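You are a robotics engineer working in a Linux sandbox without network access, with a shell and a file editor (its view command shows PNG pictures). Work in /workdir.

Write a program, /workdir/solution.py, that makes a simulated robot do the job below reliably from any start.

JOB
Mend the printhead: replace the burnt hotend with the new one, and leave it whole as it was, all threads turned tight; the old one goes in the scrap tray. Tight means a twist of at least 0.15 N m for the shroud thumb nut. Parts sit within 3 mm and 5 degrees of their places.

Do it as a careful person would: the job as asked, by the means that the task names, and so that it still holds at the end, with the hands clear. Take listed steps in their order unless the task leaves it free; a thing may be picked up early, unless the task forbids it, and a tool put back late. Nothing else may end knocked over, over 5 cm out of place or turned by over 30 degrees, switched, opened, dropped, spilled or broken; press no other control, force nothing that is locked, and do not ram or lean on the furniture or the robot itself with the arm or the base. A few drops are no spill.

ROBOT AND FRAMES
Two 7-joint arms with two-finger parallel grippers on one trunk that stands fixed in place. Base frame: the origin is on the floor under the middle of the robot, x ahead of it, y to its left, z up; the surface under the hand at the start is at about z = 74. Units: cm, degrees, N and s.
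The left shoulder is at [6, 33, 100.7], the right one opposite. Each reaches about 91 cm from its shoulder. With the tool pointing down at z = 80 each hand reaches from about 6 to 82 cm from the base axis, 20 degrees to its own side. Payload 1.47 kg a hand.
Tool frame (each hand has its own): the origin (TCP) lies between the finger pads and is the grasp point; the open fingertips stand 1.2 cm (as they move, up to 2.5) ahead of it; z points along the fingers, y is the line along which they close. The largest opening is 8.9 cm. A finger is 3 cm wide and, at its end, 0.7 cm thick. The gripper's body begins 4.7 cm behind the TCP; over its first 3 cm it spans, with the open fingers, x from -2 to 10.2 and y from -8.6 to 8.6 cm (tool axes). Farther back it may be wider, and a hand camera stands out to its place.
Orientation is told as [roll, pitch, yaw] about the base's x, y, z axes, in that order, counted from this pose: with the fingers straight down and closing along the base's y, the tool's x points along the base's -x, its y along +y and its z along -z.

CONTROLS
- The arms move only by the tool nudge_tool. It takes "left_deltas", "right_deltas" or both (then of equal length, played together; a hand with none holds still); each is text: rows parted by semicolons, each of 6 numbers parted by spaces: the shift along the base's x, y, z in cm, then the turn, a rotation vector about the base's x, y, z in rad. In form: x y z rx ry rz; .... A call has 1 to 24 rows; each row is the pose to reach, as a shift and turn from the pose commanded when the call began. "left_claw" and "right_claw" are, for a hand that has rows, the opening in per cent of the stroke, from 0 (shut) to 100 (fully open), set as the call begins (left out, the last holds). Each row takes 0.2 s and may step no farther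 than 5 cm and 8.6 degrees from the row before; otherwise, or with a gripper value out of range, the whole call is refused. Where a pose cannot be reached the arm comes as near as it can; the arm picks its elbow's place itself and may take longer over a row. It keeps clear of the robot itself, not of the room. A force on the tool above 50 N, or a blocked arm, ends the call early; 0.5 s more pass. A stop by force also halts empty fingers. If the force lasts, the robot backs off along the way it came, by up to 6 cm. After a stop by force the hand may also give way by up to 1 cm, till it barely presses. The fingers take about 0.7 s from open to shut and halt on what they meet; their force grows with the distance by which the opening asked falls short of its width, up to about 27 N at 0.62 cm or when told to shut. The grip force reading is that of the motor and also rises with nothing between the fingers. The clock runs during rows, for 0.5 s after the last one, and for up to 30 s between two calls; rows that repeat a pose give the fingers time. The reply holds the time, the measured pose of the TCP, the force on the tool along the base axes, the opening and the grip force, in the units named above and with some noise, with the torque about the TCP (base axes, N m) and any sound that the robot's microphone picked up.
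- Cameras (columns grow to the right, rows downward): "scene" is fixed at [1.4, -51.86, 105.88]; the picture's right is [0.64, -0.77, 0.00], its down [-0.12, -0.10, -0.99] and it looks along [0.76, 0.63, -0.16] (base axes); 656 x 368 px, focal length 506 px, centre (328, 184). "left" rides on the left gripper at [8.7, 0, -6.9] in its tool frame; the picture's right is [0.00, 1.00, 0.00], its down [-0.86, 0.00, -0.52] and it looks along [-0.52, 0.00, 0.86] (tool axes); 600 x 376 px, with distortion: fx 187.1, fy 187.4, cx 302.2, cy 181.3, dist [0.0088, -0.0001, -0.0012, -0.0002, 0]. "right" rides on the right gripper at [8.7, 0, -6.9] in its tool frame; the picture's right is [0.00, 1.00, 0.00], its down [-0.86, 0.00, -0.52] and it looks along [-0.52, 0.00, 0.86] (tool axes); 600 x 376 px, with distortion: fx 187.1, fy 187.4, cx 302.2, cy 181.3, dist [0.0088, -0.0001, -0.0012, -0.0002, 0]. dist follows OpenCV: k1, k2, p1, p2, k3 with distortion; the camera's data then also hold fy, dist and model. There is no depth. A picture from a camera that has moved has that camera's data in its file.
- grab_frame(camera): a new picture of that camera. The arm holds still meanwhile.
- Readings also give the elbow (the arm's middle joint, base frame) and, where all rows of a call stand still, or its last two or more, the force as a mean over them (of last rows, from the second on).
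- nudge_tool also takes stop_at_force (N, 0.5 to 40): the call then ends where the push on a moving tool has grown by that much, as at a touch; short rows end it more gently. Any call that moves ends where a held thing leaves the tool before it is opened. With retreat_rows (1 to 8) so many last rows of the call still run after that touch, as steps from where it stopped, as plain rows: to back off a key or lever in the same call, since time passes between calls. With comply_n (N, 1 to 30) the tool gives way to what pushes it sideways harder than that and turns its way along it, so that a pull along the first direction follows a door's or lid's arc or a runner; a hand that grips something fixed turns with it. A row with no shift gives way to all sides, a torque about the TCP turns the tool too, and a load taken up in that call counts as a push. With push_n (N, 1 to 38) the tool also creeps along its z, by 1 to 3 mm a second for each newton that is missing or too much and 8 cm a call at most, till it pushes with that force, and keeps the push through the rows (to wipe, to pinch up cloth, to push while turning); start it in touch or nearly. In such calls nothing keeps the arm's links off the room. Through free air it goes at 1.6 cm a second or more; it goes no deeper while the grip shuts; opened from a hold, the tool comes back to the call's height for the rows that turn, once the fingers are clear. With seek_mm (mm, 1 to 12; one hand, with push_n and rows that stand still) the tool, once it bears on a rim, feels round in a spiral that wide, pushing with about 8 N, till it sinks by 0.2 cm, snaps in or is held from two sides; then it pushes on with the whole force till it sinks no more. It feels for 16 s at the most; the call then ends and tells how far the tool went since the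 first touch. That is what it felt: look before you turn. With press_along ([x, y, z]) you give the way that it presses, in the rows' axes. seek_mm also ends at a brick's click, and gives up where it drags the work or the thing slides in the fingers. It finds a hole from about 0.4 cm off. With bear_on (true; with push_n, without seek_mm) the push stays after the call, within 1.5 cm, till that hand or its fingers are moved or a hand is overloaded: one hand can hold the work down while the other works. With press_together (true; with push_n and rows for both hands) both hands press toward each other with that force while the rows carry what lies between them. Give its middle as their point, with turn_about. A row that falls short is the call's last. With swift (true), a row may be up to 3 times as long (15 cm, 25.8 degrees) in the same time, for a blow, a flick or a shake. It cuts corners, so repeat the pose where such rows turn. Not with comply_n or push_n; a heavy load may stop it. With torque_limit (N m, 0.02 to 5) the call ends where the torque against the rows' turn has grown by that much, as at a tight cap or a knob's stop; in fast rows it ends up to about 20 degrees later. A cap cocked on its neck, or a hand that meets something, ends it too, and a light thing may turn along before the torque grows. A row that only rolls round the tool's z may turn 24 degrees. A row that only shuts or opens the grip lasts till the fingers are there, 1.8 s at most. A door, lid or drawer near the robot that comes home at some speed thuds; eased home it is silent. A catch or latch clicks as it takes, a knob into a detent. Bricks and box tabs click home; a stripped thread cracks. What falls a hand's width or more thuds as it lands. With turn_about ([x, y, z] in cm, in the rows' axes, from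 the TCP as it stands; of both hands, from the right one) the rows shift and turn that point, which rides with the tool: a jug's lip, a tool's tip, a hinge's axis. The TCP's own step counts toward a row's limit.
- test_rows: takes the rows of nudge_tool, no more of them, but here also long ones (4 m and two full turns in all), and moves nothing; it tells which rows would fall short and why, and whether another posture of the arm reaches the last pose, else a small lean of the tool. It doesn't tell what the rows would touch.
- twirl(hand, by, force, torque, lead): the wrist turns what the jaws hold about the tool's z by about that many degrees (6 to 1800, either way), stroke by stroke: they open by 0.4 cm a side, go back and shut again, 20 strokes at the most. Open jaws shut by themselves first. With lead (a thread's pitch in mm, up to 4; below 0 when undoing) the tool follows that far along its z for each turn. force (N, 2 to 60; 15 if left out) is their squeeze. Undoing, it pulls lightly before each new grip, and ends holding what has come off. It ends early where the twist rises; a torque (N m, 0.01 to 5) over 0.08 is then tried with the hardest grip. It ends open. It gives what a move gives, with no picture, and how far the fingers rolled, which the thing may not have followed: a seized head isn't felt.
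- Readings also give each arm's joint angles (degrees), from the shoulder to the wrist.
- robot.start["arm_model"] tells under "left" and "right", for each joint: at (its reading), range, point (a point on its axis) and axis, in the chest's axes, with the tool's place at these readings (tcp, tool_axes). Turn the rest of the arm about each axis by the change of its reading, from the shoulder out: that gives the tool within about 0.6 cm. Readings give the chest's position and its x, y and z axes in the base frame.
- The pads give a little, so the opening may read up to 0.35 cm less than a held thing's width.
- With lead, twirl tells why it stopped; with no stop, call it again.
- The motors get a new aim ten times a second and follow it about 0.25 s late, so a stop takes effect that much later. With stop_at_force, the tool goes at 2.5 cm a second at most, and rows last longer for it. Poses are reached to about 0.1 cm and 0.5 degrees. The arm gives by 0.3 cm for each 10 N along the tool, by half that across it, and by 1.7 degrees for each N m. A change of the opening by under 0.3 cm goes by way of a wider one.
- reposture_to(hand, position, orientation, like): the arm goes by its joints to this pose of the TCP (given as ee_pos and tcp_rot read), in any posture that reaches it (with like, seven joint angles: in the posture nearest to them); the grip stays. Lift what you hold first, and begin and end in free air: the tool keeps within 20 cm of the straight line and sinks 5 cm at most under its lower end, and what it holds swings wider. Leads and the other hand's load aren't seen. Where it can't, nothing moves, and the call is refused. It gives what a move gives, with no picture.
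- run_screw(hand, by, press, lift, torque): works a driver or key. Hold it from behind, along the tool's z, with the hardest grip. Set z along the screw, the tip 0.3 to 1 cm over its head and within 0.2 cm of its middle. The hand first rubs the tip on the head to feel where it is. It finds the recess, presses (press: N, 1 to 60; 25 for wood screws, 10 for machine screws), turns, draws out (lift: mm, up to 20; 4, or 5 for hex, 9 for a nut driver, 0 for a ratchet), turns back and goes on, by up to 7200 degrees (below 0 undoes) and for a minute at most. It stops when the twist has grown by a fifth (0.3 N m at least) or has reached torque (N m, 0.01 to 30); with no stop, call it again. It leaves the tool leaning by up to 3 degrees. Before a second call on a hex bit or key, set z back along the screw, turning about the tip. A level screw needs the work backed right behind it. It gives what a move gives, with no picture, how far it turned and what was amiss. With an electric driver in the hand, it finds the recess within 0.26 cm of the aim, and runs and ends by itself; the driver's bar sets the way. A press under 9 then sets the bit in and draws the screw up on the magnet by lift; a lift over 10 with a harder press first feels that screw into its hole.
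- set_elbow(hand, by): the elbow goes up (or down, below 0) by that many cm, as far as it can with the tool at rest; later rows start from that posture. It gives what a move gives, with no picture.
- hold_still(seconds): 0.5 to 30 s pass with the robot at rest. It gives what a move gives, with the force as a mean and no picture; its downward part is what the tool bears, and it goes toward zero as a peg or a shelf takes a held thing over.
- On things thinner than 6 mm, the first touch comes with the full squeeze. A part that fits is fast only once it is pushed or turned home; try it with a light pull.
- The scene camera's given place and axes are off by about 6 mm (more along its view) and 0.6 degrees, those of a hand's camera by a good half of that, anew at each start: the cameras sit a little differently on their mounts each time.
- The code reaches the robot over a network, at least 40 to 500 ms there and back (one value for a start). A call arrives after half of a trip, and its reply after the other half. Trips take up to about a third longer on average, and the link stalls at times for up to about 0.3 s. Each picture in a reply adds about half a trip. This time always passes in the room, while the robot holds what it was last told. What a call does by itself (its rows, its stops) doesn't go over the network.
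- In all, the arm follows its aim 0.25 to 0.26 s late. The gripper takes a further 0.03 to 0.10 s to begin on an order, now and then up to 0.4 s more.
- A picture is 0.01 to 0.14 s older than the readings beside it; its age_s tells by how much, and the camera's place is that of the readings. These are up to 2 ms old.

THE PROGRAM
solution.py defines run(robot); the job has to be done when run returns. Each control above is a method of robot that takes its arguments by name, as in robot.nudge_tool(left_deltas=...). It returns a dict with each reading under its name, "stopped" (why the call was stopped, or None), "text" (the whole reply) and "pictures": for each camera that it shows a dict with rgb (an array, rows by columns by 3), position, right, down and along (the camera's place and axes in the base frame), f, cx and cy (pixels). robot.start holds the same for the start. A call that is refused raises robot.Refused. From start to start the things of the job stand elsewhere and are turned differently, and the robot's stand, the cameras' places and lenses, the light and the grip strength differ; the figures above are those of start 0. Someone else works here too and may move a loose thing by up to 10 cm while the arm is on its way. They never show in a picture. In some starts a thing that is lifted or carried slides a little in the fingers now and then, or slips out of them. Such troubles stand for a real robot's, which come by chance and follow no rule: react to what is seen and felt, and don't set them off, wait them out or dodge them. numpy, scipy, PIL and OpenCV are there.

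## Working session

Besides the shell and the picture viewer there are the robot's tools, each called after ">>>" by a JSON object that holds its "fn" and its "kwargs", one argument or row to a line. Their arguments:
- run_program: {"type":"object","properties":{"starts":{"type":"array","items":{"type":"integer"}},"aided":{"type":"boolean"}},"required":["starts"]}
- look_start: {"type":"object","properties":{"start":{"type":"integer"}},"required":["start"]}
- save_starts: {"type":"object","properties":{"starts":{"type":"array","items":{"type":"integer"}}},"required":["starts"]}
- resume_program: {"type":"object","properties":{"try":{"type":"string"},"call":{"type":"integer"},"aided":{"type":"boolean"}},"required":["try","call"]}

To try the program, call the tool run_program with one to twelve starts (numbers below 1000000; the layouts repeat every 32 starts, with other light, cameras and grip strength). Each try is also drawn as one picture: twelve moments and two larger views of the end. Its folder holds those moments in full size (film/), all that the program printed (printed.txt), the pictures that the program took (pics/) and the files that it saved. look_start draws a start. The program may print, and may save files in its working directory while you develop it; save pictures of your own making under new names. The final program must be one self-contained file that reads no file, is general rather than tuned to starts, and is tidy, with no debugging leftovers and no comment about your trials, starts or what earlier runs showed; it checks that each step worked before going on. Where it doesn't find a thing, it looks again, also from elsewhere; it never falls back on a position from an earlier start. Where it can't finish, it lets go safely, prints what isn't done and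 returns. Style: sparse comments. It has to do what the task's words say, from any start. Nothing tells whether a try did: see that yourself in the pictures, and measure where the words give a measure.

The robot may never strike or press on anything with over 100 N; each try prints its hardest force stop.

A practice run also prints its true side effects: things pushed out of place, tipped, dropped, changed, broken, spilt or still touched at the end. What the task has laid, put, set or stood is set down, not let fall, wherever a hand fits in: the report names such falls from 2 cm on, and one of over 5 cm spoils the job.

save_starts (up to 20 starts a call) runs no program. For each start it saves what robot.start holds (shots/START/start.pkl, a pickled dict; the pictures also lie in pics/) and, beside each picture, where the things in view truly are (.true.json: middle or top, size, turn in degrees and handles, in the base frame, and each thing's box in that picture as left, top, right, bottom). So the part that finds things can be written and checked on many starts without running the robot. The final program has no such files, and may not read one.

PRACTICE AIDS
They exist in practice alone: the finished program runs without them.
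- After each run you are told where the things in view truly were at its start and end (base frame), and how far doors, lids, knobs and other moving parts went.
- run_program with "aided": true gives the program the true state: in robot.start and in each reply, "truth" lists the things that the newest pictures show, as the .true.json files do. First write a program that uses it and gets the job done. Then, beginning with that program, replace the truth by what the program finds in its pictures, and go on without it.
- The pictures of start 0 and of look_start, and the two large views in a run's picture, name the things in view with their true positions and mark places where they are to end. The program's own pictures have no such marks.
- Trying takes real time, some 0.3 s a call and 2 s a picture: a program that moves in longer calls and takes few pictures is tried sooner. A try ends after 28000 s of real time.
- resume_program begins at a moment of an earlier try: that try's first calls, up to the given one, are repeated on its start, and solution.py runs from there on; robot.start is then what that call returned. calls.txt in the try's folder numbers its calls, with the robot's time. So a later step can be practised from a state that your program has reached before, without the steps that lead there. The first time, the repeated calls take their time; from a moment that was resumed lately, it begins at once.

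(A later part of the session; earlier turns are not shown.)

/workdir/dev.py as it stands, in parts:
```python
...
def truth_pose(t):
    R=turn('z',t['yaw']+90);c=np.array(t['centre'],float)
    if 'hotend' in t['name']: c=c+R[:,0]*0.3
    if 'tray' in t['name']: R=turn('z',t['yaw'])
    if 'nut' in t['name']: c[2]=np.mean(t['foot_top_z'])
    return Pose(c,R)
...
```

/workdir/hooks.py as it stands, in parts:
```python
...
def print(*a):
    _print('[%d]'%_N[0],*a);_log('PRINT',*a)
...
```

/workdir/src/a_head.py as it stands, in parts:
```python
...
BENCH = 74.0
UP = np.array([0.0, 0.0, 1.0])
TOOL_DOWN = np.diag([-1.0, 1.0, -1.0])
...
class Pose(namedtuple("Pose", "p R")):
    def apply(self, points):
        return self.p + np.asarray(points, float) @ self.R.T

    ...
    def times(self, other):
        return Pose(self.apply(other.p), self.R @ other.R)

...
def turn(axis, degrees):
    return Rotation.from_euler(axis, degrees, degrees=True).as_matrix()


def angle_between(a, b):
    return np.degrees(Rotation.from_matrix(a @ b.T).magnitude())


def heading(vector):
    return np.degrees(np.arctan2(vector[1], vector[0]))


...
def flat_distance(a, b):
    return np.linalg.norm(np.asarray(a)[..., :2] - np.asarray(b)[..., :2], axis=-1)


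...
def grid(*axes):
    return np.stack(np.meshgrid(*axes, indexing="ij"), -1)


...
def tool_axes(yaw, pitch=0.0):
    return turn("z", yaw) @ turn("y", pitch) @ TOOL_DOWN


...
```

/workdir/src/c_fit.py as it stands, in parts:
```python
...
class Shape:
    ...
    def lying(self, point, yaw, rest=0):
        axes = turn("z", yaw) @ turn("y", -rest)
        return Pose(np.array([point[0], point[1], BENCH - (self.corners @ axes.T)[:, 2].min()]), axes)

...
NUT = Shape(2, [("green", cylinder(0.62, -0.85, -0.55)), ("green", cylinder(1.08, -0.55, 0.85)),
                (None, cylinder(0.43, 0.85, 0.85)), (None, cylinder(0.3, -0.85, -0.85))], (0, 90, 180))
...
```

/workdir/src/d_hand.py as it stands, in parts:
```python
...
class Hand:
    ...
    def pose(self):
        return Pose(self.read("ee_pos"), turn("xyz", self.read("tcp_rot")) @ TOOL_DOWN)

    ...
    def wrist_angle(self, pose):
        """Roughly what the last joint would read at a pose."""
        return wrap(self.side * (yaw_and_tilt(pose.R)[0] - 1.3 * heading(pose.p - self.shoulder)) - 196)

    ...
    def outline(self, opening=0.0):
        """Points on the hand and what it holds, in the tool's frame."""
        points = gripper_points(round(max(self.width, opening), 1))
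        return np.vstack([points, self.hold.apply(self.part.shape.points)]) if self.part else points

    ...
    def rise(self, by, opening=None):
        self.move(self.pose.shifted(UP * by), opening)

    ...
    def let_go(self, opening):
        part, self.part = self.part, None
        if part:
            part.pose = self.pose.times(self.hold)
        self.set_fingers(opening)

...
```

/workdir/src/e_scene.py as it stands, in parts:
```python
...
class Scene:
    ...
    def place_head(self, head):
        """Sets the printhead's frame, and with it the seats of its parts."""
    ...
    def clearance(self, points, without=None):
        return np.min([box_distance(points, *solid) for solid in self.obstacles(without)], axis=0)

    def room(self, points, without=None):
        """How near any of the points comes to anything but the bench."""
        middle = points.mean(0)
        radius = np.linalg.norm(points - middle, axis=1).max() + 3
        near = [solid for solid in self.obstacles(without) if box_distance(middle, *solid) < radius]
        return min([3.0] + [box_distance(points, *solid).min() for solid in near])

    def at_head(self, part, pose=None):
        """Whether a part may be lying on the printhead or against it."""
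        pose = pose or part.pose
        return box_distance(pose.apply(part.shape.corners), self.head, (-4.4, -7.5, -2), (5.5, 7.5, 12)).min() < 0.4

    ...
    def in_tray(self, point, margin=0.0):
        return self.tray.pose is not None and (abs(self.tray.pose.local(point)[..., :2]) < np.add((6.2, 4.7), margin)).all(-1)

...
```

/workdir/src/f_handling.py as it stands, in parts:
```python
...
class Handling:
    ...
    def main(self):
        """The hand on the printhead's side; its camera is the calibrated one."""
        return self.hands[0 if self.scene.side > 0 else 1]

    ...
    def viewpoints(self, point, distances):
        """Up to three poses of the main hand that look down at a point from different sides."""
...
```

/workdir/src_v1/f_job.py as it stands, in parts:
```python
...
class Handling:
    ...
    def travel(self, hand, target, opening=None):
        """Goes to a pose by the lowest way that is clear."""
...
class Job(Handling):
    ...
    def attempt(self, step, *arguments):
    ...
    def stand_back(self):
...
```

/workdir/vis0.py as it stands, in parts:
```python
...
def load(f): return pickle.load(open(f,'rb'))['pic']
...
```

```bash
                        for (hand, grip), pose in product(onward, part.alike(spot)) if abs(pose.R[2, 1]) < 0.1)):
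                    return pick, spot, False
        part.lose(part.pose)
        raise Trouble(f"there is no way to move the {part.name}")

    def fetch(self, part, goals, suits=lambda hand, grip: grip.rest == 0 and grip.offset == 0):
        """Gets a part into a hand that can take it to one of the goals; returns both."""
        for _ in range(6):
            pick, goal, final = self.plan(part, goals, suits)
            if self.take(part, pick):
                if final:
                    return pick.hand, goal
                self.set_down(pick.hand, goal)
                if pick.grip.rest != 0 or pick.pose.R[2, 2] < 0.95:
                    self.find(part)
                    break
        raise Trouble(f"the {part.name} is not yet in hand")

    def reach_round(self, hand, part, tool, opening):
        self.travel(hand, tool.shifted(UP * 3), opening)
        hand.settle(tool.shifted(UP * 3), 0.2)
        if hand.feel(tool.p - hand.pose.p, 5, step=0.35):
            self.miss(hand, part, tool, opening)
        hand.settle(tool, 0.07 if part.seated else 0.15)

    def miss(self, hand, part, tool, opening):
        hand.set_fingers(opening)
        hand.rise(HOVER)
        if not part.seated:
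            part.failed.append(tool)
            part.lose(part.pose)
        raise Trouble(f"the fingers did not get hold of the {part.name}")

    def take(self, part, pick):
        """Takes hold of a part and lifts it; returns False if it is seen to have moved."""
        _, hand, pose, grip = pick
        opening, turned = opening_for(grip), part.pose.R.T @ pose.R
        if not self.scene.at_head(part) or part.pose.p[2] < BENCH + 1.6:
            self.travel(hand, pose.times(grip.pose).shifted(UP * HOVER), opening + 1)
            if not self.check_place(hand, part):
                return False
            pose = Pose(part.pose.p, part.pose.R @ turned)
        tool = pose.times(grip.pose)
        self.reach_round(hand, part, tool, opening)
        hand.set_fingers(0)
        if not 0.7 * grip.width < hand.width < grip.width + 0.6:
            self.miss(hand, part, tool, opening)
        hand.part, hand.hold = part, Pose(hand.pose.local(pose.p) * [1, 0, 1], grip.pose.R.T)
        self.lift(hand)
        return True

    def lift(self, hand):
        """Draws the held part out of its seat, or out from under the printhead's edge."""
        part, scene = hand.part, self.scene
        if scene.at_head(part):
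            points = hand.pose.apply(hand.outline())
            points = points[scene.clearance(points, part) > 0.3]

            def snags(aside):
                shifts = [aside / 2 + UP * 0.3] + [aside + UP * height for height in np.arange(0.3, 4, 0.4)]
                return sum((scene.clearance(points + shift, part) < 0.15).sum() for shift in shifts)

            asides = [turn("z", yaw) @ [far, 0, 0] for far in (1.5, 3) for yaw in range(0, 360, 45)]
            aside = min([np.zeros(3)] + ([] if part.seated else asides), key=snags)
            if aside.any():
                hand.feel(UP * 0.3, 12)
                hand.feel(aside, 8, step=0.2)
            if hand.feel(UP * 1.8, 12, step=0.2):
                hand.let_go(hand.width + 1.5)
                hand.rise(HOVER)
                if np.linalg.norm(part.pose.p - part.seat.p) < 0.8:
                    part.pose, part.seated = part.seat, True
                else:
                    part.lose(part.pose)
                raise Trouble(f"the {part.name} does not come free")
        part.seated, part.failed = False, []

    def set_down(self, hand, goal):
        part = hand.part
        tool = goal.times(hand.hold.inverse())
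        self.travel(hand, tool.shifted(UP * 2.6))
        touched = hand.feel(tool.p + UP * 0.9 - hand.pose.p, 3, step=0.3) or hand.feel(-UP * 2.2, 2.5)
        if touched and hand.pose.p[2] > tool.p[2] + 1.4:
            hand.rise(3)
            self.scene.open_spots = self.scene.open_spots[flat_distance(self.scene.open_spots, goal.p) > 4]
            raise Trouble(f"something is in the way of the {part.name}")
        if tool.R[2, 2] > -0.75:
            hand.rise(0.2)
        hand.let_go(hand.width + 1.2)
        part.pose = Pose(np.r_[part.pose.p[:2], goal.p[2]], goal.R)
        hand.rise(HOVER)

    def put_by(self, hand):
        """Sets the held part down on the nearest free spot."""
        part, tool = hand.part, hand.hold.inverse()
        grip = min(part.grips, key=lambda grip: angle_between(grip.pose.R, tool.R) + np.linalg.norm(grip.pose.p - tool.p))
        spots = self.spots(part, hand.pose.times(hand.hold), grip.rest)
        spot = next((spot for spot in spots if self.room_for(hand, part, spot, grip) > 0.5), None)
        if spot is None:
            raise GiveUp(f"there is no room for the {part.name}")
        self.set_down(hand, spot)
        self.check_place(hand, part)

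    def take_away(self, part):
        """Moves a part from the printhead to a free spot."""
        while self.scene.at_head(part):
            picks = self.picks(part)
            if not picks:
                part.lose(part.pose)
                raise Trouble(f"there is no way to take hold of the {part.name}")
            seated = part.seated
            if self.take(part, picks[0]):
                self.put_by(picks[0].hand)
                if not seated and part.mark:
                    self.find(part)

    def stand_up(self, part):
        """Tips a part that lies on its side or its top by a quarter turn at a time, till it is upright."""
        for _ in range(6):
            self.take_away(part)
            if part.mark is None or part.pose.R[2, 2] > 0.9:
                return
            rest = 180 if part.pose.R[2, 2] < -0.6 else 90
            spots = self.spots(part, part.pose, rest - 25 - part.tipping)
            goals = [spot.shifted(UP * 0.6) for spot in islice(spots, 1500)]
            self.set_down(*self.fetch(part, goals, lambda hand, grip: (hand, grip.rest, grip.lean) == (self.main, rest, -25)))
            self.find(part)
        raise Trouble(f"the {part.name} does not stand up")

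    def regroup(self):
        """Puts by what is held, and finds what has gone astray."""
        for hand in self.hands:
            if hand.part:
                self.put_by(hand)
        for part in self.scene.parts + [self.scene.tray]:
            if part.missing:
                self.find(part)
E
python3 - <<'E'
s=open('src/f_job.py').read();open('src/g_job.py','w').write('\n\n'+s[s.index('# ---------------------------------------------------------------- the job'):])
import os;os.remove('src/f_job.py')
from ed import *
between('g_job','        self.main = self.hands[0 if','        self.calibrate()','''        scene.side = 1 if scene.head.p[1] > -2 else -1
        for part in (scene.tray, scene.new):
            part.pose = scene.search(part, every)
            part.missing = part.pose is None
''')
sub('g_job','''            self.travel(hand, tool, 8.85)
            view = hand.look()
''','''            view = self.look_from(hand, tool)
''')
sub('g_job','while scene.clearance(tool.apply(gripper_points(8.85))).min() < 1.5','while scene.room(tool.apply(gripper_points(8.85))) < 1.5')
between('g_job','    def stud_grip','    def attempt','''    def reach_nut(self, nut):
        grip = nut.grips[0]
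        self.reach_round(self.main, nut, nut.pose.times(grip.pose), opening_for(grip))

    def take_off_nut(self, nut):
        hand = self.main
        if nut.seated:
            self.reach_nut(nut)
            turned, stopped = 0, ""
            while "come off" not in stopped:
                if turned > 2 * THREAD_DEGREES:
                    hand.rise(HOVER, 4.2)
                    nut.lose(nut.seat)
                    raise Trouble("a thumb nut does not come off")
                rolled, stopped = hand.twirl(-1800, force=40)
                turned += max(rolled, 200)
            hand.part, hand.hold = nut, nut.grips[0].pose.inverse()
            hand.set_fingers(0)
            self.lift(hand)
            self.put_by(hand)
        self.take_away(nut)

    def take_off_shroud(self):
        self.take_away(self.scene.shroud)

    def tray_places(self):
        scene, shape = self.scene, self.scene.burnt.shape
        offsets = sorted(product((0, -1.3, 1.3, -2.6, 2.6), (0, -1.1, 1.1, -2.1, 2.1)), key=lambda o: np.hypot(*o))
        places = [shape.lying(scene.tray.pose.apply([x, y, 0]), yaw).shifted(UP * TRAY_FLOOR)
                  for x, y in offsets for yaw in range(0, 360, 15)]
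        return [place for place in places if scene.in_tray(place.apply(shape.corners), -0.9).all()]

    def scrapped(self):
        scene, pose = self.scene, self.scene.burnt.pose
        return pose.p[2] < BENCH + 2 and scene.in_tray(pose.apply(BURNT_HOTEND.corners), 0.3).all()

    def scrap_old_hotend(self):
        scene, part = self.scene, self.scene.burnt
        if self.scrapped():
            return
        hand, goal = self.fetch(part, self.tray_places())
        grip = part.grips[0]._replace(pose=hand.hold.inverse())
        for _ in range(4):
            places = sorted(self.tray_places(), key=lambda place: angle_between(place.R, hand.pose.R @ hand.hold.R) // 25)
            goal = next((place for place in places if self.room_for(hand, part, place, grip) > 0.8), None)
            goal = goal or next((place for place in places if self.room_for(hand, part, place, grip) > 0.2), None)
            if goal is None:
                raise Trouble("the scrap tray is out of this hand's reach")
            tool = goal.times(grip.pose)
            if flat_distance(tool.p, hand.pose.p) < 2.5 and angle_between(tool.R, hand.pose.R) < 40 and _ > 0:
                break
            self.travel(hand, tool.shifted(UP * 3.5))
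            self.check_place(hand, scene.tray)
        self.set_down(hand, goal)
        self.check_place(hand, scene.tray)
        self.check_place(hand, part)
        if not self.scrapped():
            raise Trouble("the burnt hotend is not in the tray")

    def seen_hold(self, hand):
        """The held part's pose in the tool's frame, supposing that it has not slid along the fingers."""
        part, tool, view = hand.part, hand.pose, hand.look()
        expected = tool.times(hand.hold)
        if part.mark:
            pose = part.by_mark(view, expected)
        else:
            pose, score = fit(part.shape, [view], expected, (0.5, 0, 0, 0, 0, 0), tool.R)
            pose = pose if score > 0.5 else None
        if pose is None or flat_distance(pose.p, expected.p) > 0.3:
            raise Trouble(f"the {part.name} has shifted in the fingers")
        return tool.inverse().times(pose)

    def bring_over_seat(self, part, above):
        """Fetches a part and holds it at an offset from its seat; returns the tool's pose with the part home."""
        self.stand_up(part)
        goals = part.alike(part.seat) if part is self.scene.shroud else [part.seat]
        hand, goal = self.fetch(part, goals, lambda hand, grip: hand is self.main and grip[2:] == (0, 0, 0))
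        before = hand.hold = self.seen_hold(hand)
        self.travel(hand, goal.times(hand.hold.inverse()).shifted(above))
        hand.hold = self.seen_hold(hand)
        if np.linalg.norm(hand.hold.p - before.p) > 0.18:
            raise Trouble(f"the {part.name} has slid in the fingers")
        tool = goal.times(hand.hold.inverse())
        hand.settle(tool.shifted(above), 0.06)
        return tool

    def sink_onto_studs(self, tool):
        hand = self.main
        hand.feel(UP * (tool.p[2] - hand.pose.p[2] - 0.5), 3, step=0.1)
        if hand.pose.p[2] > tool.p[2] + 0.27:
            hand.rows(np.zeros((5, 6)), push_n=6, seek_mm=3)
        if hand.pose.p[2] > tool.p[2] + 0.27:
            hand.feel(UP * 2, 12, step=0.2)
            raise Trouble(f"the {hand.part.name} does not go onto its stud")

    def leave_in_seat(self, part):
        hand = self.main
        hand.let_go(opening_for(part.grips[0]))
        hand.rise(3)
        view = hand.look()
        pose, score = fit(part.shape, [view], part.seat, (0.3, 0.3, 0, 0, 0, 3))
        marked = part.by_mark(view, pose)
        pose = marked or pose
        seen = marked is not None or score > 0.5
        if not seen or np.linalg.norm(pose.p - part.seat.p) > 0.27 or angle_between(pose.R, part.seat.R) > 4:
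            part.lose(part.pose)
            raise Trouble(f"the {part.name} does not sit right")
        part.pose, part.seated = part.seat, True

    def fit_new_hotend(self):
        hand, part, inward = self.main, self.scene.new, self.scene.head.R[:, 0]
        tool = self.bring_over_seat(part, UP * 1.9 - inward * 0.3)
        # Low enough for the fins to meet the fork, yet with the collar above it; then the neck drops in.
        placed = not hand.feel(UP * (tool.p[2] + 1.12 - hand.pose.p[2]), 3, step=0.1)
        placed = placed and hand.feel(inward * 0.8, 2.5, step=0.04)
        for force in (6, 14) if placed else ():
            hand.feel(UP * (tool.p[2] - hand.pose.p[2] - 0.4), force, step=0.1)
            if hand.pose.p[2] < tool.p[2] + 0.2:
                return self.leave_in_seat(part)
        hand.feel(UP * 2, 15, step=0.2)
        raise Trouble("the new hotend does not go into its cradle")

    def fit_shroud(self):
        self.sink_onto_studs(self.bring_over_seat(self.scene.shroud, UP * 1.9))
        self.leave_in_seat(self.scene.shroud)

    def nut_gap(self, nut):
        """How far a nut on its stud stands above its seat, or None if it is not seen there."""
        view = self.main.look()
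        gaps = np.arange(-0.5, 1.5, 0.01)
        for guess in (0, 0.4, 0.8):
            pixel = view.disc(nut.seat.p + UP * (0.85 + guess), "insert")
            if pixel is not None:
                errors = np.linalg.norm(view.project(nut.seat.p + np.outer(gaps + 0.85, UP)) - pixel, axis=1)
                return gaps[errors.argmin()] if errors.min() < 4 else None
        return None

    def fit_nut(self, nut):
        hand = self.main
        if nut.seated:
            self.reach_nut(nut)
        else:
            tool = self.bring_over_seat(nut, UP * (THREAD_LENGTH + 1.1))
            self.sink_onto_studs(tool.shifted(UP * THREAD_LENGTH))
            hand.part, nut.pose, nut.seated = None, nut.seat, True
        turned, tight = 0, False
        while not tight and turned < THREAD_DEGREES + 600:
            rolled, stopped = hand.twirl(int(np.clip(THREAD_DEGREES + 200 - turned, 200, 1800)), force=20, torque=TIGHT)
            turned += max(rolled, 50)
            tight = "rose to the torque" in stopped
        for torque in (0.19, 0.17):
            tight = tight or "rose to the torque" in hand.twirl(120, force=40, torque=torque)[1]
        hand.rise(2)
        self.travel(hand, nut.seat.times(nut.grips[0].pose).shifted(UP * 3), 5.2)
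        gap = self.nut_gap(nut)
        if gap is None or gap > 0.7:
            nut.lose(nut.seat)
            raise Trouble("a thumb nut is not on its thread")
        nut.pose = nut.seat.shifted(UP * max(gap, 0))
        if gap > 0.2 and tight:
            self.take_off_nut(nut)
            raise Trouble("a thumb nut jammed before it was home")
        if gap > 0.2 or not tight:
            raise Trouble("a thumb nut is not tight yet")

''')
sub('g_job','for _ in range(6):\n            try:','for _ in range(12):\n            try:')
sub('g_job','the step failed six times','the step failed again and again')
sub('g_job','''        for _ in range(4):
            places''','''        for looks in range(4):
            places''')
sub('g_job','''            if flat_distance(tool.p, hand.pose.p) < 2.5 and angle_between(tool.R, hand.pose.R) < 40 and _ > 0:''','''            if looks and flat_distance(tool.p, hand.pose.p) < 2.5:''')
sub('g_job','hand, goal = self.fetch(part, self.tray_places())','hand, _ = self.fetch(part, self.tray_places())')
sub('hooks.py',"""_wrap(Handling,'plan',lambda s,a,r:(a[0].name,r[0].name,'grip',_ps(r[1]),'to',_ps(r[2]),r[3]))
_wrap(Handling,'seen_hold',lambda s,a,r:_r(r.p))""","""_wrap(Handling,'plan',lambda s,a,r:(a[0].name,r[0].hand.name,'cost %.1f'%r[0].cost,r[0].grip[2:],'to',_ps(r[1]),r[2]))
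_wrap(Job,'seen_hold',lambda s,a,r:_r(r.p))
_wrap(Scene,'recognise',lambda s,a,r:r and (_r(r.p),'x',_r(r.R[:,0]),'z',_r(r.R[:,2])))
_wrap(Scene,'search',lambda s,a,r:r and _ps(r))
_take=Handling.take
def _take2(self,part,pick):
    _log('     == take',part.name,pick.hand.name,pick.grip[2:],'cost %.1f'%pick.cost);return _take(self,part,pick)
Handling.take=_take2""")
sub('hooks.py',"P,s=_fit(shape,views,start,spread,*a,**k);_log(","P,s=_fit(shape,views,start,spread,*a,**k)\n    if k.get('blurs')==(3,):return P,s\n    _log(")
sub('hooks.py',"sc.open_spots=d['spots'];job.main=job.hands[d['main']]","sc.open_spots=d['spots']")
sub('dev.py',";job.main=job.hands[d['main']]","")
sub('hooks.py',"np.linalg.norm(np.array(t['centre'])-self.pose.p)<9.5 and self.pose.p[2]<90","np.linalg.norm(np.array(t['centre'])-self.pose.p)<(9.5 if self.width<8 else 16) and self.pose.p[2]<92")
E
sed -i 's/P=S.search(part,v)/P=S.search(part,[v])/' t2.py; python3 t2.py 'runs/011*' 2>&1| cut -c1-120 | grep -v "^011" | head -30
```

```text
      scrap tray ('d', array([1.09, 1.11, 0.  ]), 'rot', array([  -0. ,   -0. , -179.9]))
      scrap tray ('d', array([-0.41,  0.13,  0.  ]), 'rot', array([  0.,   0., 180.]))
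      new hotend ('d', array([0.83, 0.52, 0.  ]), 'rot', array([ 0. ,  0. , -1.7]))
      new hotend ('d', array([-0.4 , -0.35,  0.  ]), 'rot', array([ 0. ,  0. , -2.1]))
      t 1.5
      scrap tray ('d', array([-0.13, -0.02,  0.  ]), 'rot', array([  0. ,   0. , 179.6]))
      scrap tray ('d', array([-0.56, -0.61,  0.  ]), 'rot', array([  -0. ,   -0. , -179.4]))
      new hotend ('d', array([ 0.29, -0.27,  0.  ]), 'rot', array([0. , 0. , 4.5]))
      new hotend ('d', array([0.47, 0.59, 0.  ]), 'rot', array([ 0. ,  0. , -9.5]))
      t 1.6
      new hotend ('d', array([0.69, 0.29, 0.  ]), 'rot', array([0. , 0. , 1.9]))
      new hotend ('d', array([-0.01, -0.13,  0.  ]), 'rot', array([ 0. ,  0. , -0.3]))
      t 1.0
      new hotend ('d', array([0.24, 0.01, 0.  ]), 'rot', array([ 0. ,  0. , -0.3]))
      new hotend ('d', array([-0.34,  0.17,  0.  ]), 'rot', array([ 0. ,  0. , -0.7]))
      t 1.4
      scrap tray ('d', array([ 1.2 , -0.54,  0.  ]), 'rot', array([0. , 0. , 4.1]))
      scrap tray ('d', array([0.25, 0.89, 0.  ]), 'rot', array([  0. ,   0. , 179.9]))
      new hotend ('d', array([ 0.74, -0.37,  0.  ]), 'rot', array([ 0. ,  0. , -0.8]))
      new hotend ('d', array([0.02, 0.54, 0.  ]), 'rot', array([ 0. ,  0. , -0.9]))
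      t 1.1
      scrap tray ('d', array([ 0.27, -0.3 ,  0.  ]), 'rot', array([  -0. ,   -0. , -179.8]))
      scrap tray ('d', array([ 0.49, -0.23,  0.  ]), 'rot', array([  -0. ,   -0. , -179.3]))
      new hotend ('d', array([ 0.2 , -0.36, -0.1 ]), 'rot', array([ 0.,  0., -7.]))
      new hotend ('d', array([ 0.27, -0.53, -0.1 ]), 'rot', array([ 0. ,  0. , -5.4]))
      t 1.8
```

```bash
cd /workdir && cat > mock.py <<'E'
from dev import *
import json
def layout(s):
    seen={}
    for f in sorted(glob.glob('shots/%d/pics/*.true.json'%s)):
        d=json.load(open(f));d=d if isinstance(d,list) else d.get('things',d)
        for t in d: seen.setdefault(t['name'],t)
    return seen
class Fake:
    class Refused(Exception): pass
    def __init__(s):
        s.start=dict(pickle.load(open('shots/0/start.pkl','rb')));s.t=0;s.notes=[];s.low=9;s.calls=0
    def out(s,h,P,w,stopped=None,**k):
        n=h.name;return {n+'_ee_pos':P.p,n+'_tcp_rot':Rotation.from_matrix(P.R@TOOL_DOWN).as_euler('xyz',degrees=True),n+'_gripper_width':w,n+'_joint angles':[0]*6+[h.wrist_angle(P)],'stopped':stopped,**k}
    def nudge_tool(s,**k):
        h=s.job.hands['right_deltas' in k];sc=s.job.scene;rows=np.array([r.split() for r in k[h.name+'_deltas'].split(';')],float);P0=P=h.pose;w=h.width;s.calls+=1
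        assert len(rows)<=24
        if h.name+'_claw' in k:
            w=k[h.name+'_claw']*.0885
            if w==0:w=s.w
        stopped=None
        for r in rows:
            Q=Pose(P0.p+r[:3],Rotation.from_rotvec(r[3:]).as_matrix()@P0.R);s.t+=.2
            assert np.linalg.norm(Q.p-P.p)<5 and angle_between(Q.R,P.R)<8.6
            if abs(h.wrist_angle(Q)-h.wrist_angle(P))>100: s.notes.append('J7 wrap')
            if 'stop_at_force' in k and h.part:
                X=Q.times(h.hold);low=X.apply(h.part.shape.corners)[:,2].min();d=X.p-h.part.seat.p
                if low<BENCH+(.4 if sc.in_tray(X.p) else 0)-.05 and Q.p[2]<P.p[2]: stopped='force';break
                if np.linalg.norm(d[:2])<.5 and ((d[2]<(.45 if h.part.shape is NUT else 0) and Q.p[2]<P.p[2]-.01) or (d[0]>0 and Q.p[0]>P.p[0]+.01)):stopped='force';break
            elif 'stop_at_force' not in k and len(rows)>2 and flat_distance(Q.p,P.p)+angle_between(Q.R,P.R)/10>.3:
                pts=Q.apply(h.outline());m=min(sc.room(pts,h.part),pts[:,2].min()-BENCH)
                if m<.4: s.notes.append('close %.1f at %s'%(m,Q.p.round(1)))
            a=Q.R[:,2];c=Q.p-h.shoulder;dp=c@a
            if np.hypot(dp-24.7,np.linalg.norm(c-dp*a)-7.6)>64.9: s.notes.append('reach')
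            P=Q
        s.t+=.7
        return s.out(h,P,w,stopped)
    def twirl(s,hand,by,**k):
        h=s.job.hands[hand=='right'];P=Pose(h.pose.p+UP*.9*(by<0),tool_axes(-30 if by<0 else 115))
        return s.out(h,P,2.2 if by<0 else 3.3,'come off' if by<0 else 'rose to the torque')
class MJ(Job):
    def look_from(s,h,t): s.travel(h,t,8.85)
    def check_place(s,h,p): return True
    def seen_hold(s,h): return h.hold
    def nut_gap(s,n): return 0
    def leave_in_seat(s,p): s.main.let_go(4.2 if p is not s.scene.shroud else 5.6);s.main.rise(3);p.pose,p.seated=p.seat,True
    def take(s,p,pick): s.rob.w=pick.grip.width;s.log.append('%s%s%s'%(p.name[0],pick.hand.name[0].upper(),'' if pick.grip[2:]==(0,0,0) else pick.grip[2:]));return Job.take(s,p,pick)
    def take_off_nut(s,n): s.rob.w=2.2;Job.take_off_nut(s,n)
    def find(s,p):
        v=s.viewpoints(p.pose.p,(17,22,29,38))
        if len(v)<3:s.rob.notes.append('views %d'%len(v))
        for t in v:s.look_from(s.main,t)
        if not s.scene.at_head(p):
            z=p.pose.R[:,2];rest=0 if z[2]>.7 else 180 if z[2]<-.7 else 90
            p.pose=p.shape.lying(p.pose.p,heading(-z) if rest==90 else heading(p.pose.R[:,1])-90,rest)
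        p.missing=False
def make(s,rng=np.random):
    T=layout(s);rob=Fake();job=rob.job=MJ(rob);job.rob=rob;job.log=[];sc=job.scene
    sc.place_head(Pose(np.r_[T['fan shroud']['centre'][:2],BENCH],np.eye(3)))
    sc.card=Pose(sc.head.p+[14 if s==31 else 10.2,8,0],np.eye(3));sc.card_width=43
    sc.tray.pose=Pose(np.r_[T['scrap']['top'][:2],75.4],turn('z',T['scrap']['yaw']));sc.new.pose=truth_pose(T['new hotend'])
    g=(sc.head.p+grid(np.arange(-22,12,1.5),np.arange(-36,30,1.5),[0.])[:,:,0]).reshape(-1,3)
    sc.open_spots=g[(g[:,0]>48.5)&(g[:,1]<40)&(g[:,1]>-30)&(sc.clearance(g+UP*.3)>3.5)]
    for h in job.hands: h.readings.update(rob.out(h,h.home,8.85))
    return job
def steps(job):
    a,b=job.scene.nuts
    return [(job.take_off_nut,a),(job.take_off_nut,b),(job.take_off_shroud,),(job.scrap_old_hotend,),(job.fit_new_hotend,),(job.fit_shroud,),(job.fit_nut,a),(job.fit_nut,b)]
if __name__=='__main__':
    for s in map(int,sys.argv[1:]) if sys.argv[1:] else range(32):
        job=make(s);t=time.process_time()
        try:
            for st in steps(job): job.attempt(*st)
            job.stand_back()
        except GiveUp as e: print('GIVEUP',e)
        print(s,'cpu %.0f sim %.0f'%(time.process_time()-t,job.rob.t),' '.join(job.log),sorted(set(job.rob.notes))[:4],flush=True)
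E
timeout 550 python3 mock.py 2>&1 | uniq -c | cut -c1-220
```

```text
      1 0 cpu 5 sim 200 fL bR(0, -14, 0) nL fL tL tL []
      1 1 cpu 4 sim 197 fL bR(0, -14, 0) nL fL tL tL []
      1 2 cpu 4 sim 177 fL bL(0, 14, 0) nL fL tL tL []
      1 3 cpu 4 sim 213 fL bL bR(0, -25, 0) nL fL tL tL []
      1 4 cpu 4 sim 179 fL bL(0, -25, 0) nL fL tL tL ['reach']
      1 5 cpu 4 sim 177 fL bL(0, -14, 0) nL fL tL tL []
     12 Trying again: there is no way to move the thumb nut.
      1 GIVEUP the step failed again and again
      1 6 cpu 12 sim 270 fL bR nL fL tL []
      1 7 cpu 4 sim 200 fL bR(0, -14, 0) nL fL tL tL []
      1 8 cpu 4 sim 196 fL bL nL nL fL tL tL []
      1 9 cpu 4 sim 182 fL bL(0, -14, 0) nL fL tL tL []
      1 10 cpu 3 sim 177 fL bL nL fL tL tL []
      1 11 cpu 4 sim 201 fL bR(0, -14, 0) nL fL tL tL []
      1 12 cpu 4 sim 173 fL bL nL fL tL tL []
      1 13 cpu 5 sim 200 fL bR(0, -14, 0) nL fL tL tL []
      1 14 cpu 4 sim 182 fL bL(0, 14, 0) nL fL tL tL []
      1 15 cpu 4 sim 183 fL bL(0, -14, 0) nL fL tL tL []
      1 16 cpu 3 sim 173 fL bL nL fL tL tL []
     12 Trying again: there is no way to move the thumb nut.
      1 GIVEUP the step failed again and again
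      1 17 cpu 12 sim 271 fL bR nL fL tL []
     12 Trying again: there is no way to move the thumb nut.
      1 GIVEUP the step failed again and again
      1 18 cpu 12 sim 269 fL bR nL fL tL []
      1 19 cpu 4 sim 184 fL bL(0, 14, 0) nL fL tL tL []
      1 20 cpu 3 sim 171 fL bL nL fL tL tL []
      1 21 cpu 5 sim 222 fL bR(0, -14, 0) nL nL fL tL tL []
     12 Trying again: there is no way to move the burnt hotend.
      1 GIVEUP the step failed again and again
      1 22 cpu 5 sim 168 fL []
      1 23 cpu 3 sim 175 fL bL nL fL tL tL []
      1 24 cpu 4 sim 175 fL bL(0, -14, 0) nL fL tL tL []
      1 25 cpu 4 sim 175 fL bL(0, -25, 0) nL fL tL tL []
      1 26 cpu 3 sim 174 fL bL nL fL tL tL []
      1 27 cpu 5 sim 200 fL bR(0, -14, 0) nL fL tL tL []
      1 28 cpu 4 sim 175 fL bL(0, 14, 0) nL fL tL tL []
      1 29 cpu 4 sim 178 fL bL nL fL tL tL []
      1 30 cpu 4 sim 204 fL bL bL(0, 25, 0) nL fL tL tL ['reach']
      1 31 cpu 4 sim 199 fL bL nL(0, 0, -0.9) nL fL tL tL []
```

```bash
cd /workdir && ls && wc -l src/*.py && cat src/a_head.py src/b_view.py
```

```text
ba0.py
build.py
cal0.npy
col.py
dev.py
ed.py
exp1.py
exp10.py
exp11.py
exp12.py
exp2.py
exp3.py
exp4.py
exp5.py
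exp6.py
exp7.py
exp8.py
exp9.py
hooks.py
lg.sh
lib0.py
look.py
mock.py
mont.py
pics
runs
shots
solution.py
src
src_v1
start0
summ.py
t1.py
t2.py
t3.py
t4.py
t_ba.py
v
vis0.py
  101 src/a_head.py
  137 src/b_view.py
  119 src/c_fit.py
  144 src/d_hand.py
  236 src/e_scene.py
  306 src/f_handling.py
  265 src/g_job.py
 1308 total
"""Replace the printhead's burnt hotend: take the head apart, swap the hotend, put it together again."""
from collections import namedtuple
from functools import lru_cache
from itertools import combinations, islice, permutations, product

import cv2
import numpy as np
from scipy.optimize import least_squares
from scipy.spatial.transform import Rotation

BENCH = 74.0
UP = np.array([0.0, 0.0, 1.0])
TOOL_DOWN = np.diag([-1.0, 1.0, -1.0])

# Heights over the bench and sizes of the printhead, cm.
STUD_SPAN = 4.8
STUD_TOP = 6.55
EAR_TOP = 5.5
HOTEND_AXIS = 4.0
THREAD_LENGTH = 0.48
THREAD_PITCH_MM = 0.8
THREAD_DEGREES = 2160
TIGHT = 0.22
TRAY_FLOOR = 0.4
CARD_LEAN = 28
CARD_WIDTH = 42.0


class Trouble(Exception):
    """A step did not work out, and may be tried again."""


class GiveUp(Exception):
    """The job cannot be finished."""


class Pose(namedtuple("Pose", "p R")):
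    def apply(self, points):
        return self.p + np.asarray(points, float) @ self.R.T

    def local(self, points):
        return (np.asarray(points, float) - self.p) @ self.R

    def times(self, other):
        return Pose(self.apply(other.p), self.R @ other.R)

    def inverse(self):
        return Pose(-self.R.T @ self.p, self.R.T)

    def shifted(self, by):
        return Pose(self.p + np.asarray(by, float), self.R)


def turn(axis, degrees):
    return Rotation.from_euler(axis, degrees, degrees=True).as_matrix()


def angle_between(a, b):
    return np.degrees(Rotation.from_matrix(a @ b.T).magnitude())


def heading(vector):
    return np.degrees(np.arctan2(vector[1], vector[0]))


def wrap(degrees):
    return (degrees + 180) % 360 - 180


def unit(vector):
    return vector / max(np.linalg.norm(vector), 1e-9)


def flat_distance(a, b):
    return np.linalg.norm(np.asarray(a)[..., :2] - np.asarray(b)[..., :2], axis=-1)


def ramp(value, low, high):
    return np.clip((value - low) / (high - low), 0, 1)


def grid(*axes):
    return np.stack(np.meshgrid(*axes, indexing="ij"), -1)


def box(xs, ys, zs):
    return grid(xs, ys, zs).reshape(-1, 3).astype(float)


def filled(xs, ys, zs, spacing=0.8):
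    return grid(*(np.linspace(a, b, int(abs(b - a) / spacing) + 2) for a, b in (xs, ys, zs))).reshape(-1, 3)


def tool_axes(yaw, pitch=0.0):
    return turn("z", yaw) @ turn("y", pitch) @ TOOL_DOWN


def fingertip_reach(width):
    return np.interp(width, [0, 1.9, 3.1, 4.4, 6.2, 8.85], [2.45, 2.52, 2.5, 2.36, 2.07, 1.22])


# ---------------------------------------------------------------- pictures

class View:
    """A hand camera's picture, with its geometry and soft masks of the job's colours."""

    def __init__(self, picture, mount, width):
        self.data = picture
        self.mount = mount
        self.width = width
        self.rgb = np.asarray(picture["rgb"], np.float32)
        u, _, v = np.linalg.svd(np.array([picture["right"], picture["down"], picture["along"]], float).T)
        self.nominal = Pose(np.array(picture["position"], float), u @ v)
        self.focal = np.array([picture["f"], picture.get("fy", picture["f"])], float)
        self.centre = np.array([picture["cx"], picture["cy"]], float)
        self.dist = np.array(picture.get("dist", np.zeros(5)), float)
        self.size = np.array(self.rgb.shape[1::-1])
        self.masks = self._colours()

    def camera(self, mount=None):
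        mount = self.mount if mount is None else mount
        return self.nominal.times(Pose(mount[:3], Rotation.from_rotvec(mount[3:6]).as_matrix()))

    def tool(self):
        axes = np.array([[0, -0.8568, -0.5157], [1, 0, 0], [0, -0.5157, 0.8568]])
        return self.nominal.times(Pose(np.array([8.7, 0, -6.9]), axes).inverse())

    def project(self, points, camera=None):
        q = (camera or self.camera()).local(points)
        depth = np.maximum(q[..., 2], 0.05)
        x, y = q[..., 0] / depth, q[..., 1] / depth
        k1, k2, p1, p2, _ = self.dist
        r = np.minimum(x * x + y * y, 6)
        gain = 1 + r * (k1 + r * k2)
        bent = np.stack([x * gain + 2 * p1 * x * y + p2 * (r + 2 * x * x),
                         y * gain + p1 * (r + 2 * y * y) + 2 * p2 * x * y], -1)
        return np.clip(bent * self.focal + self.centre, -5000, 5000)

    def ray(self, pixel):
        plain = cv2.undistortPoints(((np.asarray(pixel, float) - self.centre) / self.focal).reshape(1, 1, 2),
                                    np.eye(3), self.dist).ravel()
        return unit(self.camera().R @ [plain[0], plain[1], 1])

    def on_plane(self, pixel, z):
        origin, ray = self.camera().p, self.ray(pixel)
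        return origin + ray * (z - origin[2]) / min(ray[2], -1e-3)

    def sample(self, image, points):
        pixels = self.project(points).astype(np.float32)
        if pixels.ndim == 2:
            return cv2.remap(image, pixels[None, :, 0], pixels[None, :, 1], cv2.INTER_LINEAR)[0]
        return cv2.remap(image, pixels[..., 0], pixels[..., 1], cv2.INTER_LINEAR)

    def covered(self, solids):
        """1 where any of some convex solids, given by their corners, would show."""
        mask = np.zeros(self.rgb.shape[:2], np.float32)
        for corners in solids:
            cv2.fillConvexPoly(mask, cv2.convexHull(self.project(corners).astype(np.int32)), 1)
        return mask

    def _open_pixels(self):
        """1 where the hand's own fingers and body do not hide the scene."""
        tip, half = fingertip_reach(self.width), self.width / 2
        solids = [box((-2, 2), (-5.5, 5.5), (-7, -4.2))]
        for side in (-1, 1):
            solids.append(box((-1.6, 1.6), (side * (half - 0.08), side * (half + 0.85)), (tip - 5.5, tip + 0.1)))
            solids.append(box((-1.6, 1.6), (side * half, side * (half + 1.4)), (tip - 5.5, tip - 1.8)))
            solids.append(np.vstack([box((-1.9, 1.9), (side * half, side * (half + 2.2)), (tip - 5.5, tip - 4.2)),
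                                     box((-1.9, 1.9), (side * 1.5, side * 7), (-7, -6))]))
        return 1 - self.covered(map(self.tool().apply, solids))

    def _colours(self):
        smooth = cv2.GaussianBlur(self.rgb, (0, 0), 0.6) + 4
        red, green, blue = np.log(smooth).transpose(2, 0, 1)
        chroma = np.dstack([red - green, blue - green, np.log(smooth.mean(-1))])
        clear = self._open_pixels()
        spots = grid(np.arange(44, 80, 0.7), np.arange(-22, 36, 0.7), [BENCH])[:, :, 0]
        found = self.sample(chroma, spots)[self.sample(clear, spots) > 0.9]
        found = found[(abs(found[:, 0] - 0.28) < 0.22) & (abs(found[:, 1] + 0.33) < 0.27)]
        bench = np.median(found, 0) if len(found) > 50 else np.array([0.24, -0.29, np.median(chroma[..., 2])])
        u, v, light = (chroma - bench.astype(np.float32)).transpose(2, 0, 1)
        lit = ramp(smooth.max(-1), 16, 24)
        warm = u + 0.3 * v
        plain = np.hypot(u + 0.24, v - 0.29)
        hue = np.expm1(v - 0.29) / np.maximum(np.expm1(u + 0.24), 0.05)
        masks = {
            "green": ramp(np.minimum(-u - 0.2, 0.2 - v + 0.5 * (-u - 0.4)), 0.03, 0.2) * lit,
            "blue": ramp(np.minimum(v - 0.38, -u - 0.15), 0.03, 0.2) * lit,
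            "red": ramp(u, 0.1, 0.4) * ramp(hue, -0.62, -0.45) * lit,
            "orange": ramp(warm, 0.05, 0.15) * ramp(-hue, 0.4, 0.55) * lit,
            "yellow": ramp(-v - 1.2 * u, 0.25, 0.4) * ramp(-abs(u), -0.3, -0.2) * lit,
            "white": ramp(-plain, -0.25, -0.17) * ramp(light, -0.35, 0.05),
            "grey": ramp(-light, 0.2, 0.6) * ramp(-plain, -0.33, -0.23),
            "bench": ramp(-abs(warm), -0.12, -0.08) * ramp(-abs(v + 0.08), -0.36, -0.28) * ramp(light, -1.0, -0.8),
        }
        # The tray tints what lies in it, so there anything that is not yellow counts as grey.
        tray = cv2.morphologyEx(masks["yellow"] * clear, cv2.MORPH_OPEN, np.ones((3, 3)))
        tray = np.maximum(cv2.morphologyEx(tray, cv2.MORPH_CLOSE, np.ones((45, 45))), masks["yellow"])
        masks["grey"] = np.maximum(masks["grey"], (tray - masks["yellow"]) * ramp(-light, 0, 0.3))
        masks["yellow"] = tray
        masks = {name: mask.astype(np.float32) * clear for name, mask in masks.items()}
        masks["clear"] = clear
        masks["light"] = light
        return masks

    def blobs(self, colour, least):
        """(pixel, area) of each patch of a colour that has at least so many pixels."""
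        mask = cv2.morphologyEx((self.masks[colour] > 0.5).astype(np.uint8), cv2.MORPH_CLOSE, np.ones((3, 3)))
        count, _, stats, middles = cv2.connectedComponentsWithStats(mask)
        return [(middles[i], stats[i, cv2.CC_STAT_AREA]) for i in range(1, count) if stats[i, cv2.CC_STAT_AREA] >= least]

    def disc(self, guess, kind):
        """Pixel of the middle of the fan's hub or of a nut's insert near a guessed place, or None."""
        if kind == "hub":
            radius, image = 0.78, self.rgb.mean(-1)
        else:
            radius, image = 0.43, self.rgb @ np.float32([2, -1, -1])
        angles = np.arange(32) * np.pi / 16
        spokes = np.stack([np.cos(angles), np.sin(angles), 0 * angles], 1)
        radii = radius + np.arange(-0.28, 0.29, 0.01)
        middle = np.array(guess, float)
        for _ in range(5):
            profiles = cv2.GaussianBlur(self.sample(image, middle + spokes[:, None] * radii[:, None]), (21, 1), 4)
            edge = radii[np.gradient(profiles, axis=1).argmin(1)]
            circle = least_squares(lambda x: (spokes + UP) @ x - edge, [0, 0, radius], loss="cauchy", f_scale=0.03)
            middle[:2] += circle.x[:2]
        on_circle = (abs(circle.fun) < 0.06) * self.sample(self.masks["clear"], middle + spokes * radius)
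        return self.project(middle) if on_circle.mean() > 0.78 and abs(circle.x[2] - radius) < 0.1 else None


def triangulate(sights):
    """The point nearest to the rays of (view, pixel) pairs, and its worst distance from them."""
    origins = [view.camera().p for view, _ in sights]
    across = [np.eye(3) - np.outer(ray, ray) for ray in (view.ray(pixel) for view, pixel in sights)]
    point = np.linalg.lstsq(np.vstack(across), np.concatenate([a @ o for a, o in zip(across, origins)]), rcond=None)[0]
    return point, max(np.linalg.norm(a @ (point - o)) for a, o in zip(across, origins))
```

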